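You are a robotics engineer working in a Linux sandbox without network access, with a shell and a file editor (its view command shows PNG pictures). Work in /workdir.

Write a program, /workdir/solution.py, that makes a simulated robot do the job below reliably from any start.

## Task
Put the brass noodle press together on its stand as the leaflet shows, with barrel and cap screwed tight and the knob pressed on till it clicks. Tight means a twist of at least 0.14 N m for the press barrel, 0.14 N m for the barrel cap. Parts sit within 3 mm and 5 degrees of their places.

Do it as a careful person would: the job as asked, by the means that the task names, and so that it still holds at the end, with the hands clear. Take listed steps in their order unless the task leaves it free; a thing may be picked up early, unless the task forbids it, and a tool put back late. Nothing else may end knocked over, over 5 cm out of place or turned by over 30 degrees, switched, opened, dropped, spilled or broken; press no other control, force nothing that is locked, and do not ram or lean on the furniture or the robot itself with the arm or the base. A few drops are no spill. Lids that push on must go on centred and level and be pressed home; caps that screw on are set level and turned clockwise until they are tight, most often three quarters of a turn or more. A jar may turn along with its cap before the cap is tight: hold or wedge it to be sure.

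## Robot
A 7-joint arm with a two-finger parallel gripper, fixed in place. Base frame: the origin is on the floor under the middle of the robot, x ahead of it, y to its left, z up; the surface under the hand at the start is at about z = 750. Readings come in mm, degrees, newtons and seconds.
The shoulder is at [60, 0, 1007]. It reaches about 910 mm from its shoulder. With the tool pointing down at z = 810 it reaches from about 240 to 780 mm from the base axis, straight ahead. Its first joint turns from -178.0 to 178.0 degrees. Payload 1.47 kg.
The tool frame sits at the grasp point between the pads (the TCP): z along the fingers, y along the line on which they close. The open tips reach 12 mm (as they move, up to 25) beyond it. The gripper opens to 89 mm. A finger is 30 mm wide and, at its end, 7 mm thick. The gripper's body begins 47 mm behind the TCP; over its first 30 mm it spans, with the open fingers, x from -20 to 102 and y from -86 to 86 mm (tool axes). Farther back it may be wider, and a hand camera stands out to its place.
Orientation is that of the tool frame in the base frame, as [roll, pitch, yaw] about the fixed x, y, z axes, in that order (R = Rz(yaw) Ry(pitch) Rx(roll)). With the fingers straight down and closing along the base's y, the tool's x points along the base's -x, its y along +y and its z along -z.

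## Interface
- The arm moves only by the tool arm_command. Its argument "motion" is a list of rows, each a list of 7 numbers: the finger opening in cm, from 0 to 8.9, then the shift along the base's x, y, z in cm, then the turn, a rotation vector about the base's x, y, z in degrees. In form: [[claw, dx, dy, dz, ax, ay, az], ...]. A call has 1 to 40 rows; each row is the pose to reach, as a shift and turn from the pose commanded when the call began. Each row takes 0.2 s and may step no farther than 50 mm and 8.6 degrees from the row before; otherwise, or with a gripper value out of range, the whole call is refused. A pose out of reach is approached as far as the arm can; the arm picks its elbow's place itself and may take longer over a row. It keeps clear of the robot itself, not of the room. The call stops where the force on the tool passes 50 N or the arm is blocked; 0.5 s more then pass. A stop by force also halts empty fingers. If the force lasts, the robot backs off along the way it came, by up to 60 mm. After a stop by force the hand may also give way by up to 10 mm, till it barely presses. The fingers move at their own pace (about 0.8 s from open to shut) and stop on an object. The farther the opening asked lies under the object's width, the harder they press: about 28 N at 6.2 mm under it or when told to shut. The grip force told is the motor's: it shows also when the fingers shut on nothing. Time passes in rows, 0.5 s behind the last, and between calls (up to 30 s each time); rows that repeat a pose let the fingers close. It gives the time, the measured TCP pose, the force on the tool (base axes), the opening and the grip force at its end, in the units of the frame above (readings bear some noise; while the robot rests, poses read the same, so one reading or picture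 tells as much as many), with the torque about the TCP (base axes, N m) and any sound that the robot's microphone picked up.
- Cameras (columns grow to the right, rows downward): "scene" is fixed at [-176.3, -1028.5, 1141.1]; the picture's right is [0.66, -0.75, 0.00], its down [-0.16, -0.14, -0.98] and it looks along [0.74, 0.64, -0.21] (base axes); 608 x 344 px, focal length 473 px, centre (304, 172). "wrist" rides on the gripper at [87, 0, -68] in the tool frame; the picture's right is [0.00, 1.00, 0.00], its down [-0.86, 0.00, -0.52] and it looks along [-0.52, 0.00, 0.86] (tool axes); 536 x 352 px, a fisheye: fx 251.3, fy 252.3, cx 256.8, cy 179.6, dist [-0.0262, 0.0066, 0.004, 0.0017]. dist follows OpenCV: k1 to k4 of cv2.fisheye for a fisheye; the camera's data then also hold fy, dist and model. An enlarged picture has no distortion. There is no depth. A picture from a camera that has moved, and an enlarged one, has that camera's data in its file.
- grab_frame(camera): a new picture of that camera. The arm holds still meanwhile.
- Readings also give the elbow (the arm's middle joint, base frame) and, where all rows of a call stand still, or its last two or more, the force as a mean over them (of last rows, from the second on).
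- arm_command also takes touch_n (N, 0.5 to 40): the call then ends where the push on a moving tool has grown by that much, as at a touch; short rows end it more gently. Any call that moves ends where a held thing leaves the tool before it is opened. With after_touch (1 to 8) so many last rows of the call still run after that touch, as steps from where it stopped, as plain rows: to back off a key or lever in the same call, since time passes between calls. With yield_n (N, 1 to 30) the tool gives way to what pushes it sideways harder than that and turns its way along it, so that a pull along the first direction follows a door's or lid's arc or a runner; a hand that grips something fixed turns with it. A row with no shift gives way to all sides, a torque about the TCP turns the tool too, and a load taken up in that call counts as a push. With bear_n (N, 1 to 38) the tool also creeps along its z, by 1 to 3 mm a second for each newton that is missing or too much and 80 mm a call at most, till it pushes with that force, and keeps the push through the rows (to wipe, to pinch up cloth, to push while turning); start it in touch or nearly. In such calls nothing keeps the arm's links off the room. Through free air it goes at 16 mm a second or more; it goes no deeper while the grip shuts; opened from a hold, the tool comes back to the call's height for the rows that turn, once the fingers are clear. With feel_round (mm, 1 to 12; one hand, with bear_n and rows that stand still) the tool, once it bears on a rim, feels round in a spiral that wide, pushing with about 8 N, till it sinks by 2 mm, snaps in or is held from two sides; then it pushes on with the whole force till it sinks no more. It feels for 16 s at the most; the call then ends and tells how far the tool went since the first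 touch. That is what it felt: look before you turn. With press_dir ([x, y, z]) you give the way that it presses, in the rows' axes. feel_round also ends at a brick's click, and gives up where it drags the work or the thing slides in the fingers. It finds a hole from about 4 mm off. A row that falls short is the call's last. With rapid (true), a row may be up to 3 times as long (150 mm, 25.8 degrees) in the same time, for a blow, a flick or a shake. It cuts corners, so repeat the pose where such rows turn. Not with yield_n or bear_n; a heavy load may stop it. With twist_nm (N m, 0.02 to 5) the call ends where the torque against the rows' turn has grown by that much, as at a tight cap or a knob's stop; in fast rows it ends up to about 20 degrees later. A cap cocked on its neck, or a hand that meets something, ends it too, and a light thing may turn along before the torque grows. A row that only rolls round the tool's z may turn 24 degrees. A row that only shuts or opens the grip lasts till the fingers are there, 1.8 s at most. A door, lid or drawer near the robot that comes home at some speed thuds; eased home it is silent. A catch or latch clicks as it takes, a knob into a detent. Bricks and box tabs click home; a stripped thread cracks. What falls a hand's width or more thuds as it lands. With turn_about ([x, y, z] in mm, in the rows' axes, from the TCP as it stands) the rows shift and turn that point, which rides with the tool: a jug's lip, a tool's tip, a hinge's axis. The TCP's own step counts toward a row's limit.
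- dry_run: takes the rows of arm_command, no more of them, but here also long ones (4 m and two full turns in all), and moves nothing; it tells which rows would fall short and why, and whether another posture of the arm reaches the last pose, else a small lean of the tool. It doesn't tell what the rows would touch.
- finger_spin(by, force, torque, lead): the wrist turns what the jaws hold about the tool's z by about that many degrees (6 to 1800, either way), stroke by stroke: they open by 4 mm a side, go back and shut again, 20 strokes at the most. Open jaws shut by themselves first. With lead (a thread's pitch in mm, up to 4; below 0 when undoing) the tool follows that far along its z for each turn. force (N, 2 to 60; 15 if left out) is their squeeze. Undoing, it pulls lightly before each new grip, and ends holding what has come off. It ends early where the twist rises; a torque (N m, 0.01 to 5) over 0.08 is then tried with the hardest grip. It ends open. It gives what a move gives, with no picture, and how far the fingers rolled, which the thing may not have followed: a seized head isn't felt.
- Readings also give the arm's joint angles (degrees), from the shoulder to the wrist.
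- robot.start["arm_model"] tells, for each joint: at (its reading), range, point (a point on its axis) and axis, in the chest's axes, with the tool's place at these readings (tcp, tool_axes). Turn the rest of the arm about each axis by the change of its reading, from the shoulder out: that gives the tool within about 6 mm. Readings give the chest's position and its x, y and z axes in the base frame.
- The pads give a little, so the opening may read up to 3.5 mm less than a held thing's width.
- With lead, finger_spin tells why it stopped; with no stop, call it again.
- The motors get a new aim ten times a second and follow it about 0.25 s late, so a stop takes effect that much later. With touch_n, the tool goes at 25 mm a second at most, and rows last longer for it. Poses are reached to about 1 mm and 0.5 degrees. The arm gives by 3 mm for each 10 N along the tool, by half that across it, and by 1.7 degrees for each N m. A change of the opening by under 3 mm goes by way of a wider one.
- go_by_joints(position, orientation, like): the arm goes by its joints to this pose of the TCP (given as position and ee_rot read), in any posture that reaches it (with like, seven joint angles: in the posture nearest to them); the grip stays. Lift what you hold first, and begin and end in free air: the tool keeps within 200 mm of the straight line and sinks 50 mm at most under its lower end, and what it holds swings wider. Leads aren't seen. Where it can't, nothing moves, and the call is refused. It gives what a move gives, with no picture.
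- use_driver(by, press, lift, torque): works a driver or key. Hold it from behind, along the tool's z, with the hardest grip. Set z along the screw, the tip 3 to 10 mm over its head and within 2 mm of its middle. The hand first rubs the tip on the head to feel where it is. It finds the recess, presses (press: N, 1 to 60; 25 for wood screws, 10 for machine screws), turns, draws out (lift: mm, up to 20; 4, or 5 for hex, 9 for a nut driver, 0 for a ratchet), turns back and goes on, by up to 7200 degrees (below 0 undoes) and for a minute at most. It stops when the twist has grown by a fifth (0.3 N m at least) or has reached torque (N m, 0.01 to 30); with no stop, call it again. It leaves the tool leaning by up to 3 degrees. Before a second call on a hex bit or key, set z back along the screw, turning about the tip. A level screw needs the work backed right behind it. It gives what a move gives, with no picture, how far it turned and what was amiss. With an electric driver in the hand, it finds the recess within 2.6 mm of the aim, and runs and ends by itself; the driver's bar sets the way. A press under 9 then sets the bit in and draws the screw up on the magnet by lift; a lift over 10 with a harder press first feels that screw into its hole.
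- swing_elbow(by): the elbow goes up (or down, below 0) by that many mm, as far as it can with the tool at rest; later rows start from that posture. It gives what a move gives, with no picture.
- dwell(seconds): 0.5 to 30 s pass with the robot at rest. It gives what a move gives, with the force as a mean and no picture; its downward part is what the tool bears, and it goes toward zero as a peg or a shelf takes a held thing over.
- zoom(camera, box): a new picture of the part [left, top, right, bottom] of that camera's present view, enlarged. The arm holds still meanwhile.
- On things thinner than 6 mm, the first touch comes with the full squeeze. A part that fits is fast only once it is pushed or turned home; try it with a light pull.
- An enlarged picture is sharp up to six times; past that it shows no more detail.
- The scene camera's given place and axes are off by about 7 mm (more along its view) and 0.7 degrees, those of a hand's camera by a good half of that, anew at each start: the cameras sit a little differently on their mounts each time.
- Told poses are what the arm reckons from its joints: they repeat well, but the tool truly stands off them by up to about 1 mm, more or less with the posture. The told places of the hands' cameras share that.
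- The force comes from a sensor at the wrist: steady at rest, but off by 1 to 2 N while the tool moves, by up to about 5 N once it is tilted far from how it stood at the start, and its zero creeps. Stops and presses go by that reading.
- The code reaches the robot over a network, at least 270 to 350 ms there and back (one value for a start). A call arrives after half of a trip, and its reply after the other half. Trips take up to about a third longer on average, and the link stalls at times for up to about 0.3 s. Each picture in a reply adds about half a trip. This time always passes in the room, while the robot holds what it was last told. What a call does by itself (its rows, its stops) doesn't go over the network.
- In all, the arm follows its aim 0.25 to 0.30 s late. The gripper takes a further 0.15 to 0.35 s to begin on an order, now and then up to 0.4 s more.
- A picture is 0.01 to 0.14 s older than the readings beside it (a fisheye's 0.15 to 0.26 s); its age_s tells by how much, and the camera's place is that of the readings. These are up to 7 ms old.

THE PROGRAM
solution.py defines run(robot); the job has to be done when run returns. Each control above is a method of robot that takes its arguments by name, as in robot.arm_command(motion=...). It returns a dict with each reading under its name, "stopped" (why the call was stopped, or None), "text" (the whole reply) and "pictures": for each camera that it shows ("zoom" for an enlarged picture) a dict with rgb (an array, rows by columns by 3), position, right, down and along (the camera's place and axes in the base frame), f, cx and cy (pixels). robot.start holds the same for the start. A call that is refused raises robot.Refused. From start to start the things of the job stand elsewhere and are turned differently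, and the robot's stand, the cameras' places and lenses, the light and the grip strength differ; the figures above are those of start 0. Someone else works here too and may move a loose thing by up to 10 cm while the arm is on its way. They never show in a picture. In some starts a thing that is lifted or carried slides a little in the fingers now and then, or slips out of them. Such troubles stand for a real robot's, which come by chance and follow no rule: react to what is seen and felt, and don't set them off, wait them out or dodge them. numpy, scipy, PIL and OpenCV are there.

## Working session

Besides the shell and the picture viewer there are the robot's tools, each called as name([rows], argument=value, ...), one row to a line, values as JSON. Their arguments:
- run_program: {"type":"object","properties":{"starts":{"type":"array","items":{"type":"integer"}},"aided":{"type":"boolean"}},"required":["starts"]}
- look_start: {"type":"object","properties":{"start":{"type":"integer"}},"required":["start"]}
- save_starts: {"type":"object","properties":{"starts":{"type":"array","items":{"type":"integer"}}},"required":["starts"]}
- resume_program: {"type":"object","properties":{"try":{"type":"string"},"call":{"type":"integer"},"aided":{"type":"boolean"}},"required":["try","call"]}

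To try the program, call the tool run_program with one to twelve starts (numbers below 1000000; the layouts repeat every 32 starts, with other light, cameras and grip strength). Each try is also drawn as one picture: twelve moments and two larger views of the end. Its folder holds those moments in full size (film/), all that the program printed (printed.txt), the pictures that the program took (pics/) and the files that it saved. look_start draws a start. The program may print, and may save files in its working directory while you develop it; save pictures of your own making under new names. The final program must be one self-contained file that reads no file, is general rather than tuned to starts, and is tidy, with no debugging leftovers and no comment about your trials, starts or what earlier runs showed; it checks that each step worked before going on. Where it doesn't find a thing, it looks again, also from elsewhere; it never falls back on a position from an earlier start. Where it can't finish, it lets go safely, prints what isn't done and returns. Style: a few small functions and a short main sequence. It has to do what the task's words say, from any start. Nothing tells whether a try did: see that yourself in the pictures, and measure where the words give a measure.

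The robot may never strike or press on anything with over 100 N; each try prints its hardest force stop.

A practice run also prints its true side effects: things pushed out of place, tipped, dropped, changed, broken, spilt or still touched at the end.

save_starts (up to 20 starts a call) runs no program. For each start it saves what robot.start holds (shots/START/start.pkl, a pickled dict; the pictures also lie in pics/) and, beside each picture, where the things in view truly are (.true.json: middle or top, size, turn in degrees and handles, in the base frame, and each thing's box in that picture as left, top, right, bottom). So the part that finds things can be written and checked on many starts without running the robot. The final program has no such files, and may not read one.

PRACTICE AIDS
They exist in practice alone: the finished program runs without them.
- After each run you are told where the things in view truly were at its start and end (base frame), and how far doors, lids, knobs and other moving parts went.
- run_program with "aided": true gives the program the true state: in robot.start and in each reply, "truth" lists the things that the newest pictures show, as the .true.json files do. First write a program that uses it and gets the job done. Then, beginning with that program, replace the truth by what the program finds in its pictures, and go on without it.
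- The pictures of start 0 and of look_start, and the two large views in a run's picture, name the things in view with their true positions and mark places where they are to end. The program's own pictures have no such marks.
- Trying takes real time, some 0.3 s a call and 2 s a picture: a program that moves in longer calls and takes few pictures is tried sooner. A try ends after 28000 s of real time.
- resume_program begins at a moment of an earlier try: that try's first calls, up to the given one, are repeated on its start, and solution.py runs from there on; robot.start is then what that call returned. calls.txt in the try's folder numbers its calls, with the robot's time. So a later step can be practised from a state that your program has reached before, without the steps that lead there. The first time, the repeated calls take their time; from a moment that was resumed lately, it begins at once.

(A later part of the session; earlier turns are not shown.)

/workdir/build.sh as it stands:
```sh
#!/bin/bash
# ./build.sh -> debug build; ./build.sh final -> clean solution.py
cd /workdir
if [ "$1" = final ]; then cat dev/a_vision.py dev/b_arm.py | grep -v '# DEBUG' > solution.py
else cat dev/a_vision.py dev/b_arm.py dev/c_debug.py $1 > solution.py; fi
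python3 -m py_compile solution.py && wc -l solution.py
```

```bash
cd /workdir; ./build.sh; for r in $(ls -d runs/02[4-7]_*); do echo == $r; grep -v "survey \(barrel\|cap\|knob\)\| stand \|stops so far: ., the hardest at ..\ N$" $r/log.txt | cut -c1-150; done
```

```text
1231 solution.py
== runs/024_start100
230 survey die 0.33 [ 548.2 -193.4  771.3] tilt 40.3 to 100
230 survey plunger 0.46 [ 683.8 -274.7  750.8] tilt 0.3 to -45
271 locate die 0.40 [ 550.1 -197.2  782.9] tilt 41.2 to 97 #14
271 offset die [ -8.3  50.9 -24.9] 40.0
271 grip die cost 63 bite 1.6 yaw 117 slant -5 rest 0
284 last look die 0.53 [ 549.9 -196.5  781.9] tilt 40.0 to 97 #17
289 >>> Setback: the fingers did not close on the die.
375 survey die 0.56 [ 547.1 -189.5  763.3] tilt 0.4 to -94
375 survey plunger 0.47 [ 683.5 -274.5  751.1] tilt 0.2 to 3
417 locate die 0.63 [ 547.2 -189.2  762.9] tilt 0.7 to -156 #32
417 offset die [-10.9  55.  -43.8] 0.3
417 grip die cost 84 bite 2.5 yaw -39 slant 0 rest 0
429 last look die 0.70 [ 547.5 -189.9  763.2] tilt 0.0 to 72 #35
436    ! stopped in row 6: the held thing left the tool; the commanded pose is now the measured one
436 >>> Setback: the die slipped out of the fingers.
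535 survey die 0.57 [ 539.2 -183.5  763.5] tilt 2.3 to -95
535 survey plunger 0.47 [ 683.5 -274.6  750.7] tilt 0.2 to -97
578 locate die 0.60 [ 539.2 -183.5  763.1] tilt 0.4 to -159 #53
578 offset die [-18.7  60.5 -43.8] 0.2
578 grip die cost 82 bite 2.5 yaw -24 slant 0 rest 0
590 last look die 0.71 [ 540.  -184.5  763.2] tilt 0.0 to -94 #56
598 press 0.55 [ 558.1 -244.7  750. ] tilt 0.0 to -55 #57
598 hold die 0.66 [ 0.2  0.  25.4] tilt 179.1 to -0 was [-0.2 -0.  24.7] 0.66 #58
598    taken [ 0.2  0.  25.4] -0.3
604 insert die proud 0.9 True
620 press 0.46 [ 558.2 -244.3  750. ] tilt 0.0 to -59 #59
620 locate die 0.60 [ 558.6 -244.8  807.2] tilt 0.9 to -55 #59
620 offset die [ 0.4 -0.5  0.1] 0.4
620 result True
== runs/025_start102
226 survey die 0.55 [ 592.9 -403.9  758.5] tilt 24.3 to 27
226 survey plunger 0.53 [540.   65.7 758.4] tilt 0.1 to -149
267 locate die 0.63 [ 593.1 -403.6  759.4] tilt 24.5 to 29 #14
267 offset die [ 69.9  40.6 -47.6] 25.5
267 grip die cost 197 bite 9.1 yaw -114 slant 35 rest 30
288 last look die 0.50 [ 591.5 -404.   760.7] tilt 25.5 to 29 #17
303 set down [ 440. -201.  788.] 7.7
319 locate die 0.62 [ 434.1 -211.8  763.6] tilt 14.1 to -136 #18
319 offset die [-92.5 229.8 -43.7] 14.8
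319 grip die cost 33 bite 2.5 yaw -76 slant 0 rest 0
337 last look die 0.81 [ 433.5 -212.3  763.3] tilt 14.8 to -138 #21
345 press 0.57 [ 525.1 -443.   750. ] tilt 0.0 to -85 #22
345 hold die 0.76 [-0.6  0.  26.8] tilt 180.0 to -0 was [-0.6 -0.  25.6] 0.76 #23
345    taken [-0.6  0.  26.8] 0.1
350 insert die proud 0.3 True
366 press 0.53 [ 525.5 -442.8  750. ] tilt 0.0 to -87 #24
366 locate die 0.54 [ 526.  -443.3  806.9] tilt 1.5 to 76 #24
366 offset die [ 0.6 -0.3 -0.3] 0.2
366 result True
== runs/026_start106
232 survey die 0.30 [ 588.8 -125.8  768.5] tilt 58.4 to 66
232 survey plunger 0.29 [ 563.1 -144.1  769.9] tilt 90.4 to 90
269 locate die 0.70 [ 590.1 -126.1  768.2] tilt 55.8 to 64 #14
269 offset die [ 10.2 170.3 -41.3] 55.7
269 grip die cost 627 bite 10 yaw 77 slant -26 rest 30
282 last look die 0.67 [ 590.6 -126.1  768. ] tilt 55.7 to 64 #17
288 >>> Setback: the fingers did not close on the die.
371 survey die 0.04 [423.5 112.9 772.8] tilt 36.6 to -140
371 survey plunger 0.42 [ 563.5 -144.9  769.7] tilt 90.3 to -93
417 locate die 0.03 [421.5 115.3 775.3] tilt 41.0 to -149 #32
417 >>> Setback: the die is not where it was.
520 survey die 0.04 [423.3 113.3 773.4] tilt 36.7 to -139
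520 survey plunger 0.42 [ 563.5 -144.7  769.4] tilt 89.8 to -93
566 locate die 0.03 [420.1 116.1 773.8] tilt 46.5 to -163 #52
566 >>> Setback: the die is not where it was.
645 survey die 0.04 [437.4 115.8 775.8] tilt 44.7 to -25
645 survey plunger 0.44 [ 563.4 -144.8  769.5] tilt 90.2 to -93
689 locate die 0.03 [434.3 118.6 777.1] tilt 21.0 to -7 #69
689 >>> Setback: the die is not where it was.
689 result False
== runs/027_start104
991 survey plunger 0.40 [ 531.6 -181.3  771.5] tilt 94.7 to 42
1026 locate plunger 0.40 [ 532.2 -181.7  771. ] tilt 93.3 to 43 #14
1026 offset plunger [  17.   211.4 -151.9] 93.3
1026 grip plunger cost 158 bite 5.7 yaw 59 slant -83 rest 0
1038 last look plunger 0.45 [ 532.3 -181.9  771.1] tilt 93.3 to 43 #17
1050 set down [ 479. -127.  810.] 8.5
1069 locate plunger 0.01 [ 486.8 -116.9  768. ] tilt 15.9 to 128 #18
1069 >>> Setback: the plunger is not where it was.
1151 survey plunger 0.36 [ 473.4 -137.   778.7] tilt 100.0 to -110
1185 locate plunger 0.35 [ 473.1 -136.5  780.3] tilt 102.4 to -112 #35
1185 offset plunger [-155.6   91.1 -159.1] 102.4
1185 grip plunger cost 141 bite 10 yaw -86 slant -72 rest 0
1204 last look plunger 0.35 [ 473.4 -136.8  780.1] tilt 102.4 to -112 #38
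1224 set down [483. -54. 812.] 7.0
1242 locate plunger 0.54 [484.6 -35.7 758.4] tilt 0.1 to -123 #39
1242 offset plunger [-106.2  285.9  -54.6] 0.1
1242 grip plunger cost 0 bite 9.5 yaw -40 slant 0 rest 0
1254 last look plunger 0.48 [484.7 -35.5 758.4] tilt 0.0 to -31 #42
1264 press 0.53 [ 590.6 -322.   750. ] tilt 0.0 to -97 #43
1264 hold plunger 0.52 [ -0.8  -0.  110.4] tilt 179.4 to -0 was [ -0.7  -0.  110.4] 0.52 #44
1264    taken [ -0.7  -0.  110.4] -0.1
1275 insert plunger proud 0.8 True
1291 press 0.49 [ 590.7 -321.9  750. ] tilt 0.0 to -96 #45
1291 locate plunger 0.53 [ 591.1 -321.7  812.7] tilt 0.1 to 16 #45
1291 offset plunger [ 0.6  0.3 -0.3] 0.1
1291 result Truegrep: warning: stray \ before white space
grep: warning: stray \ before white space
grep: warning: stray \ before white space
grep: warning: stray \ before white space
```

```bash
cd /workdir && cat build.sh && wc dev/a_vision.py dev/b_arm.py && ls runs 2>/dev/null | tail -20
```

```text
#!/bin/bash
# ./build.sh -> debug build; ./build.sh final -> clean solution.py
cd /workdir
if [ "$1" = final ]; then cat dev/a_vision.py dev/b_arm.py | grep -v '# DEBUG' > solution.py
else cat dev/a_vision.py dev/b_arm.py dev/c_debug.py $1 > solution.py; fi
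python3 -m py_compile solution.py && wc -l solution.py
  454  2849 22400 dev/a_vision.py
  739  4174 34493 dev/b_arm.py
 1193  7023 56893 total
021_start73
021_start74
021_start75
021_start76
021_start77
021_start78
021_start79
022_start75
023_start100
023_start102
023_start104
023_start106
023_start107
023_start108
023_start110
023_start98
024_start100
025_start102
026_start106
027_start104
```

```bash
cd /workdir && cat dev/a_vision.py
```

```text
"""Assemble the brass noodle press: die, barrel, plunger, cap and knob, in the leaflet's order.

Every part is a body of revolution, so its pose is a foot point and an axis. Poses are found by
fitting the part's outline to edges in wrist pictures. Units are mm, degrees and newtons.
"""
from collections import namedtuple
from contextlib import suppress
from copy import copy
from itertools import cycle, product

import cv2
import numpy as np
from scipy import ndimage
from scipy.optimize import least_squares
from scipy.spatial import ConvexHull, cKDTree
from scipy.spatial.transform import Rotation

UP = np.array([0.0, 0.0, 1.0])
TABLE = 750.0
BOARD = TABLE + 8
OPEN = 89.0                                     # the gripper's widest opening
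PLAY = 13.0                                     # how much wider than a part the fingers open
CLEARANCE = 12.0                                # how far the hand and its load pass over things
PRESS_REACH = 660.0                             # the stand's greatest distance from the shoulder
THREAD_PITCH = 2.0
TWIST = 0.22                                    # N m; tight is 0.14 or more
SURE = 0.25                                     # a fit with this score is believed
FAINT = 0.15                                    # one with this score counts only as a hint
TRIES = 10                                      # for each part
SCANS = ((490, (15, -12, -38)), (520, (20, -8, -35)), (460, (38, 10, -18, -46)))    # radius and bearings
SHOULDER = np.array([60.0, 0.0, 1007.0])
CAMERA = np.array([86.5, 0.0, -68.0])           # in the tool frame
VOXEL = 4.0
GRID_ORIGIN = np.array([280.0, -660.0, TABLE - 8])
GRID_SHAPE = (165, 300, 32)
RAY_STEPS = np.geomspace(0.8, 150, 70)
BRASS, RED, WOOD, EDGE = range(4)

Pose = namedtuple("Pose", "foot axis")
Fit = namedtuple("Fit", "score pose")
Hand = namedtuple("Hand", "position turn")


class Setback(Exception):
    """A step did not go as it should; it may be tried again."""


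# ---------------------------------------------------------------- geometry

def unit(v):
    return v / np.maximum(np.linalg.norm(v, axis=-1, keepdims=True), 1e-9)


def tilt(axis):
    return np.degrees(np.arccos(np.clip(axis[2], -1, 1)))


def bearing(v):
    return np.degrees(np.arctan2(v[1], v[0]))


def euler(roll, pitch, yaw):
    return Rotation.from_euler("xyz", [roll, pitch, yaw], degrees=True).as_matrix()


def frame(axis):
    """The shortest rotation that takes the vertical to this axis."""
    return euler(0, tilt(axis), bearing(axis)) @ euler(0, 0, -bearing(axis))


def revolve(rz, angle):
    r, z, angle = np.broadcast_arrays(rz[..., 0], rz[..., 1], angle)
    return np.stack([r * np.cos(angle), r * np.sin(angle), z], -1)


class Shape:
    """A body of revolution, from anticlockwise (radius, height) sections."""

    colour = BRASS

    def __init__(self, *sections):
        self.sections = [np.array(s, float) for s in sections]
        self.radius, self.height = np.vstack(self.sections).max(0)
        solid = np.zeros((1100, 400), np.uint8)
        rims, walls = [], []
        for corners in self.sections:
            cv2.fillPoly(solid, [np.int32((corners + [0, 2]) * 5 + 0.5)], 1)
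            sides = np.roll(corners, -1, 0) - corners
            normals = unit(sides[:, ::-1] * [1, -1])
            walls.append([])
            for i, corner in enumerate(corners):
                if corner[0] > 0 and sides[i] @ normals[i - 1] < 0:
                    angle = np.arange(0, 2 * np.pi, 2 / corner[0])
                    rims.append(np.stack([revolve(v, angle) for v in (corner, normals[i - 1], normals[i])]))
                length = np.linalg.norm(sides[i])
                if 2 * corner[0] + sides[i, 0] > 0:
                    walls[-1] += [(corner + sides[i] * t / length, normals[i]) for t in np.arange(1, length, 2)]
        self.solid = cv2.erode(solid, np.ones((3, 3), np.uint8)) > 0
        self.rims = np.concatenate(rims, 1)
        self.walls = np.concatenate(walls).swapaxes(0, 1)
        self.skin = self.scatter(np.concatenate(walls), 900)[0]
        self.probe = self.scatter(np.array(walls[0]), 120)
        self.middle = self.probe[0][:, 2].mean()

    @staticmethod
    def scatter(walls, count):
        """Points spread evenly over revolved walls, and their normals."""
        area = np.cumsum(walls[:, 0, 0])
        chosen = walls[np.searchsorted(area, np.linspace(0, area[-1], count, endpoint=False))]
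        return revolve(chosen.swapaxes(0, 1), 2.39996 * np.arange(count))

    def points(self, pose):
        return pose.foot + self.skin @ frame(pose.axis).T

    def leaned(self, pose, axis):
        """The pose with another axis and the same middle."""
        return Pose(pose.foot + self.middle * (pose.axis - axis), axis)

    def contains(self, pose, points):
        x, y, z = np.moveaxis(np.float32(points - pose.foot) @ np.float32(frame(pose.axis)), -1, 0)
        return self.solid[np.int32(np.clip((z + 2) * 5 + 0.5, 0, 1099)),
                          np.int32(np.minimum(np.sqrt(x * x + y * y) * 5 + 0.5, 399))]

    def hides(self, pose, points, camera):
        rays = points + RAY_STEPS[:, None, None] * unit(camera - points)
        return self.contains(pose, rays).any(0)

    def outline(self, pose, camera):
        """Points of the outline that a camera sees, and the outward normal at each."""
        turn = frame(pose.axis)
        eye = (camera - pose.foot) @ turn
        rim, before, after = self.rims
        a, b = (((eye - rim) * n).sum(1, keepdims=True) for n in (before, after))
        grazed = (a * b < 0) | (a > 0) & (abs(before[:, 2:]) > 0.9) | (b > 0) & (abs(after[:, 2:]) > 0.9)
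        rim, outward = rim[grazed[:, 0]], (before + after)[grazed[:, 0]]
        across = unit(np.cross(np.cross(UP, rim), eye - rim))
        wall, normal = self.walls
        cosine = ((wall - [0, eye[2]]) * normal).sum(1) / (normal[:, 0] * np.hypot(*eye[:2]) + 1e-9)
        side = abs(cosine) < 1
        angles = np.arctan2(eye[1], eye[0]) + np.outer([-1, 1], np.arccos(cosine[side]))
        points = np.vstack([rim, *revolve(wall[side], angles)])
        normals = np.vstack([across * np.sign((across * outward).sum(1))[:, None], *revolve(normal[side], angles)])
        points, normals = pose.foot + points @ turn.T, normals @ turn.T
        seen = ~self.hides(pose, points, camera)
        return points[seen], normals[seen]


class Part(Shape):
    """A part of the press; its first section is the one that has the colour.

    width, band: the diameter that is gripped, and between which heights
    lying, waists: the tilts at which it can rest other than upright, and the heights to grip it at then
    mouth, seat: its foot's height over the stand's where it begins to enter, and when home
    proud: how far above its seat it stops when it is lowered into place
    """

    def __init__(self, name, colour, *sections, width, band, lying=(), waists=(), mouth=0, seat=0, proud=0):
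        super().__init__(*sections)
        self.name, self.colour, self.width, self.band = name, colour, width, band
        self.lying, self.waists = lying, waists or [np.mean(band)]
        self.mouth, self.seat, self.proud = mouth, seat, proud


STAND = Part("stand", BRASS,
             [(54, 2.4), (72, 2.4), (72, 12.2), (71.4, 12.9), (54.7, 12.9), (54, 12.2)],
             [(19, 38), (34, 38), (34, 45.7), (33.3, 46.3), (26.5, 46.3), (26.5, 59.5), (25.7, 60.3),
              (24, 60.3), (23.3, 59.5), (23.3, 57), (19.5, 57), (19, 56.5)],
             width=53, band=(48, 60))
DIE = Part("die", BRASS,
           [(0, 0), (21.6, 0), (22.4, 0.8), (22.4, 5.3), (21.6, 6.1), (0, 6.1)],
           width=45, band=(1, 6), lying=(30, 60), mouth=60, seat=57, proud=3)
BARREL = Part("barrel", BRASS,
              [(27.2, 0), (31.1, 0), (31.7, 0.6), (31.7, 17.8), (31.2, 18.3), (24.1, 18.3), (24.1, 94.2),
               (23.3, 95), (22, 95), (21.2, 94.2), (21.2, 15.5), (27.2, 15.5)],
              width=48, band=(55, 95), lying=(96, 180), waists=(45, 60), mouth=63, seat=47.5, proud=6)
PLUNGER = Part("plunger", BRASS,
               [(0, 0), (18.8, 0), (19.8, 1), (19.8, 14), (18.8, 15), (0, 15)],
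               [(0, 15), (7, 15), (7, 104), (5, 104), (5, 116.5), (3.7, 117.8), (0, 117.8)],
               width=14, band=(85, 104), lying=(98,), waists=(65, 50, 85), mouth=142.5, seat=63, proud=8)
CAP = Part("cap", BRASS,
           [(24.7, 0), (28, 0), (28.6, 0.6), (28.6, 15.5), (28.1, 16), (11.7, 16), (11.7, 22.6), (11.2, 23.1),
            (8.8, 23.1), (7.9, 22.2), (7.9, 12), (24.7, 12)],
           width=57, band=(3, 16), lying=(45, 90, 180), mouth=181, seat=130.5, proud=6)
KNOB = Part("knob", RED,
            [(6.6, 0), (11.9, 0), (11.9, 15), (20.9, 18), (20.9, 27.5), (19.5, 30), (12, 35), (0, 35),
             (0, 15), (5.4, 15), (5.4, 1.2)],
            width=41.5, band=(12, 27), lying=(63, 90, 180), waists=(22.5,), mouth=181, seat=167, proud=2)
PARTS = (DIE, BARREL, PLUNGER, CAP, KNOB)
HOLE_RINGS = (0, 5.5, 11, 16)                   # the radii on which the die's holes lie
STEEL_ROD = range(55, 75)                       # heights on the plunger that show in the barrel's mouth


def fingertip(opening):
    """How far the fingertips reach beyond the TCP."""
    return np.sqrt(55 ** 2 - (opening / 2 - 9) ** 2) - 29.8


def hand_boxes(opening):
    """The hand as (low, high) corners in the tool frame: six finger boxes, then body, camera, wrist."""
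    y, z = opening / 2, fingertip(opening)
    finger = np.array([[(-15, y, z - 25), (15, y + 8, z)],
                       [(-16, y, z - 48), (16, y + 15, z - 18)],
                       [(-20, y, -77), (20, max(y + 42, 62), z - 46)]])
    return np.concatenate([finger, np.sort(finger * [1, -1, 1], 1),
                           [[(-39, -52, -170), (39, 52, -77)],
                            [(39, -22, -125), (122, 22, -58)],
                            [(-50, -50, -300), (50, 50, -150)]]])


def lattice(boxes, counts=(2, 2, 2)):
    """Points spread through each box; its corners unless more are asked for."""
    shares = np.array(list(product(*(np.linspace(0, 1, count) for count in counts))))
    return boxes[:, :1] + shares * (boxes[:, 1:] - boxes[:, :1])


def cells(points):
    """The grid's row and column under each point."""
    return tuple(np.clip(np.int32((points - GRID_ORIGIN) / VOXEL + 0.5), 0, np.subtract(GRID_SHAPE, 1)).T[:2])


# ---------------------------------------------------------------- seeing

class Lens:
    """What is learnt about the wrist camera: its colour cast and how it sits on its mount."""

    def __init__(self, rgb):
        log = np.log(rgb.reshape(-1, 3) + 8.0)
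        tint = log - log.mean(1, keepdims=True)
        self.cast = np.median(tint[(np.ptp(tint, axis=1) < 0.35) & (log.mean(1) > 4)], 0)
        self.shift = np.zeros(3)
        self.turn = np.zeros(3)


class View:
    """An enlarged wrist picture. The fingers are masked out; solids are (shape, pose) of what is in the way."""

    def __init__(self, picture, lens, fingers, solids=()):
        self.picture, self.lens, self.solids = picture, lens, solids
        blurred = cv2.GaussianBlur(np.float32(picture["rgb"]), (0, 0), 0.7)
        self.log = np.float32(np.log(blurred + 8) - lens.cast)
        self.classes = self.classify()
        self.free = np.pad(np.ones(np.subtract(self.log.shape[:2], 4), np.uint8), 2)
        for corners in fingers:
            hull = cv2.convexHull(np.int32(self.project(corners)))
            cv2.fillConvexPoly(self.free, hull, 0)
            cv2.polylines(self.free, [hull], True, 0, int(picture["f"] / 50))

    def behind(self, solids):
        view = copy(self)
        view.solids = solids
        return view

    @property
    def axes(self):
        told = np.array([self.picture[k] for k in ("right", "down", "along")])
        return Rotation.from_rotvec(-self.lens.turn).as_matrix() @ told

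    @property
    def eye(self):
        return self.picture["position"] + self.lens.shift @ self.axes

    def project(self, points):
        local = np.float32(points - self.eye) @ np.float32(self.axes.T)
        centre = np.float32([self.picture["cx"], self.picture["cy"]])
        return centre + np.float32(self.picture["f"]) * local[..., :2] / np.maximum(local[..., 2:], 5)

    def sample(self, image, points):
        """The image's values at a table of points, and whether each is in plain view."""
        pixels = self.project(points)
        return (cv2.remap(image, pixels, None, cv2.INTER_LINEAR),
                cv2.remap(self.free, pixels, None, cv2.INTER_NEAREST) > 0)

    def classify(self):
        """For each pixel, from 0 to 1: is it BRASS, RED, WOOD, on the EDGE of something that is not brass?"""
        rg, gb = self.log[..., 0] - self.log[..., 1], self.log[..., 1] - self.log[..., 2]
        brass = np.clip((gb - rg - 0.2) / 0.2, 0, 1)
        contrast = cv2.morphologyEx(self.log.mean(2), cv2.MORPH_GRADIENT, np.ones((3, 3)))
        return np.clip(np.dstack([brass,
                                  (rg - 0.5 * gb - 0.11) / 0.08,
                                  (abs(gb - 0.3) < 0.16) & (abs(rg - 0.6 * gb) < 0.06),
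                                  (contrast - 0.05) / 0.05 * (cv2.dilate(brass, np.ones((7, 7))) < 0.5)]), 0, 1)

    def edges(self, shape, pose, span):
        """Outline points and normals, offsets along them, the edge strength there, and a pixel's size."""
        points, normals = shape.outline(pose, self.eye)
        pixel = max((points.mean(0) - self.eye) @ self.axes[2], 50) / self.picture["f"]
        step = max(pixel / 2, span / 40)
        count = int(span / step) + 5
        offsets = np.arange(-count, count + 1) * step
        lines = points[:, None] + offsets[:, None] * normals[:, None]
        values, free = self.sample(self.log, lines)
        colour = self.sample(self.classes, lines)[0][..., shape.colour]
        leaving = np.maximum(ndimage.correlate1d(colour, np.sign(np.arange(5, -6, -1)) / 5, axis=1), 0)
        change = values[:, 2:] - values[:, :-2]
        shade = change.mean(2)
        strength = np.sqrt(4 * ((change - shade[..., None]) ** 2).sum(2) + 0.5 * shade ** 2)
        peak = strength == ndimage.maximum_filter1d(strength, 3, axis=1)
        strength = peak * free[:, 1:-1] * strength ** 2 / (strength ** 2 + 0.07 ** 2)
        seen = free[:, count]
        for solid, where in self.solids:
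            if solid is not shape:
                seen = seen & ~solid.hides(where, points, self.eye)
        return points[seen], normals[seen], offsets[1:-1], strength[seen], leaving[seen, 1:-1], pixel

    def holes(self, pose):
        """Rays from the camera to the small dark spots on the upper face of a die in this pose."""
        x, y = np.mgrid[-20:20:0.4, -20:20:0.4]
        face = pose.foot + np.dstack([x, y, np.full_like(x, DIE.height)]) @ frame(pose.axis).T
        shade = cv2.GaussianBlur(self.sample(self.log, face)[0][..., 0], (0, 0), 1.2)
        ring = np.uint8(abs(np.hypot(*np.mgrid[-5:6, -5:6]) - 4.7) < 0.6)
        spots, count = ndimage.label((cv2.erode(shade, ring) - shade > 0.06) & (np.hypot(x, y) < 20))
        return np.reshape([face[spots == i + 1].mean(0) - self.eye for i in range(count)], (-1, 3))


def solve(matches, span, stiffness):
    """The step that best brings outline points onto edges, and the share of points that it does."""
    step = np.zeros(len(stiffness))
    for width in span * np.array([0.8, 0.5, 0.35, 0.25]):
        normal, target, support = stiffness.copy(), 0.0, []
        for rows, offsets, strength, leaving, pixel in matches:
            near = strength / (1 + ((offsets - (rows @ step)[:, None]) / max(width, pixel, 0.4)) ** 2) ** 2
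            support.append(near.max(1))
            near *= 1 + leaving * span
            weight = near.max(1) / (pixel + 0.2) ** 2
            normal += rows.T @ (rows * weight[:, None])
            target += rows.T @ (weight * offsets[near.argmax(1)])
        step = np.linalg.solve(normal, target)
    support = np.concatenate(support)
    return step, support.sum() / (len(support) + 10)


def colour_share(colour, points, views):
    """How much of a colour the views show at these points."""
    seen = np.concatenate([values[free] for values, free in (v.sample(v.classes, points[None]) for v in views)])
    return seen[:, colour].sum() / (len(seen) + 1)


def plausibility(shape, pose, views):
    """1 where the shape neither sinks into anything nor floats, and shows its colours or, a die, its holes."""
    body = pose.foot + (shape.probe[0] - 2 * shape.probe[1]) @ frame(pose.axis).T
    bottom = shape.points(pose)[:, 2].min()
    solids = [(solid, where) for solid, where in views[0].solids if solid is not shape]
    if bottom < TABLE - 4 or any(solid.contains(where, body).mean() > 0.12 for solid, where in solids):
        return 0.0
    if bottom > BOARD + 15 and any(np.hypot(*(pose.foot - where.foot)[:2]) > 90 for _, where in solids):
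        return 0.0
    coloured = min(2 * colour_share(shape.colour, body, views), 1.0)
    if shape is DIE:
        return np.clip(max(len(view.holes(pose)) for view in views) / 12 - 0.6, 0.1 * coloured, 1)
    return coloured


def fit(shape, pose, views, spans=(6, 3, 1.5, 1), plane=None, lens=None):
    """Refine a pose against the views; returns it with a score from 0 to 1.

    With plane, a normal, it moves only in that plane. With lens, the camera's mounting is refined too.
    """
    for span in spans:
        across = frame(pose.axis)[:, :2]
        stiffness = np.diag([1, 1, 1, 1e3, 1e3] + ([3, 3, 3, 1e6, 1e6, 1e6] if lens else []))
        if plane is not None:
            stiffness[:3, :3] += 1e8 * np.outer(plane, plane)
            stiffness[3:5, 3:5] += 1e10 * (np.eye(2) - np.outer(plane @ across, plane @ across))
        centre, matches = pose.foot + shape.middle * pose.axis, []
        for view in views:
            points, normals, *found = view.edges(shape, pose, span)
            rows = [normals, np.cross(points - centre, normals) @ across]
            if lens:
                rows += [-normals @ view.axes.T, -np.cross(points - view.eye, normals) @ view.axes.T]
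            matches.append((np.hstack(rows), *found))
        step, score = solve(matches, span, stiffness)
        axis = Rotation.from_rotvec(across @ step[3:5]).apply(pose.axis)
        pose = Pose(centre + step[:3] - shape.middle * axis, axis)
        if lens:
            lens.shift, lens.turn = lens.shift + step[5:8], lens.turn + step[8:]
    return Fit(score * plausibility(shape, pose, views), pose)


def fit_holes(pose, views):
    """The die's pose that puts the holes seen onto their rings; this is finer than its outline."""
    sights = [(view.eye, view.holes(pose)) for view in views]

    def moved(step):
        return Pose(pose.foot + step[:3], unit(pose.axis + np.r_[step[3:], 0] / DIE.radius))

    def misses(step):
        foot, axis = moved(step)
        top = foot + DIE.height * axis
        spots = np.vstack([eye - top + rays * ((top - eye) @ axis / (rays @ axis))[:, None] for eye, rays in sights])
        return abs(np.linalg.norm(spots, axis=1)[:, None] - HOLE_RINGS).min(1)

    return moved(least_squares(misses, np.zeros(5), loss="cauchy", f_scale=0.3).x)


def best(fits):
    return max(fits, key=lambda f: f.score, default=Fit(0.0, None))


def best_fit(shape, starts, views, plane=None):
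    """Fit roughly from every starting pose, then finely from the best three."""
    rough = sorted((fit(shape, pose, views, (8, 5, 3), plane) for pose in starts), key=lambda f: -f.score)
    return best(fit(shape, f.pose, views, (4, 3, 2, 1), plane) for f in rough[:3])


def carve(views):
    """For each voxel over the table and each class, the share of the views that agree on it."""
    voxels = np.float32(GRID_ORIGIN + VOXEL * np.indices(GRID_SHAPE).reshape(3, GRID_SHAPE[0], -1).transpose(1, 2, 0))
    votes, count = np.float32(0), np.float32(0)
    for view in views:
        values, free = view.sample(view.classes, voxels)
        votes, count = votes + values * free[..., None], count + free[..., None]
    return np.moveaxis(votes / np.maximum(count, 2.5), -1, 0).reshape(-1, *GRID_SHAPE)


def guesses(part, volume, axes, count):
    """Poses in which the part is filled with its colour and has none of it just beside it."""
    hull = volume[part.colour].ravel()
    filled = np.flatnonzero(hull > 0.6)
    filled = filled[::1 + len(filled) // 20000]
    places = GRID_ORIGIN + VOXEL * np.column_stack(np.unravel_index(filled, GRID_SHAPE))
    strides = np.array([GRID_SHAPE[1] * GRID_SHAPE[2], GRID_SHAPE[2], 1])
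    found = []
    for axis in axes if len(filled) else ():
        points, normals = part.probe @ frame(axis).T
        top = (points - 2 * normals)[points[:, 2].argmax()]
        shells = [np.int32(np.round((points + depth * normals - top) / VOXEL)) @ strides for depth in (-2, 4)]
        inner, outer = (hull.take(filled[:, None] + shell, mode="clip") for shell in shells)
        score = np.average(inner - outer, axis=1, weights=0.25 + np.hypot(*normals.T[:2]))
        score *= places[:, 2] - top[2] + points[:, 2].min() > TABLE - 5
        for _ in range(12):
            i = score.argmax()
            found.append(Fit(score[i], Pose(places[i] - top, axis)))
            score[np.linalg.norm(places - places[i], axis=1) < 25] = -1
    return [f.pose for f in sorted(found, key=lambda f: -f.score)[:count]]


def leaning(tilts, step):
    """Axes with these tilts, all round the vertical."""
    return [euler(0, t, yaw) @ UP for t in tilts for yaw in range(0, 360 if t % 180 else 1, step)]


def search(part, volume, views, effort=1):
    """The part's likeliest pose anywhere on the table."""
    starts = guesses(part, volume, [UP], 5 * effort) + guesses(part, volume, leaning([12, 28], 60), 4 * effort)
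    for angle in part.lying:
        starts += guesses(part, volume, leaning([angle], 15), (3 if angle == 180 else 10) * effort)
    return best_fit(part, starts, views)


def refine(part, pose, views):
    """The part's exact pose from close views; a squat part is tried in all the ways it can rest."""
    axes = [pose.axis, UP] + (leaning(part.lying, 45) if part.height < 2 * part.radius else [])
    pose = best_fit(part, [part.leaned(pose, axis) for axis in axes], views).pose
    return best_fit(part, [part.leaned(pose, frame(pose.axis) @ axis) for axis in leaning([0, 9], 60)], views)
```

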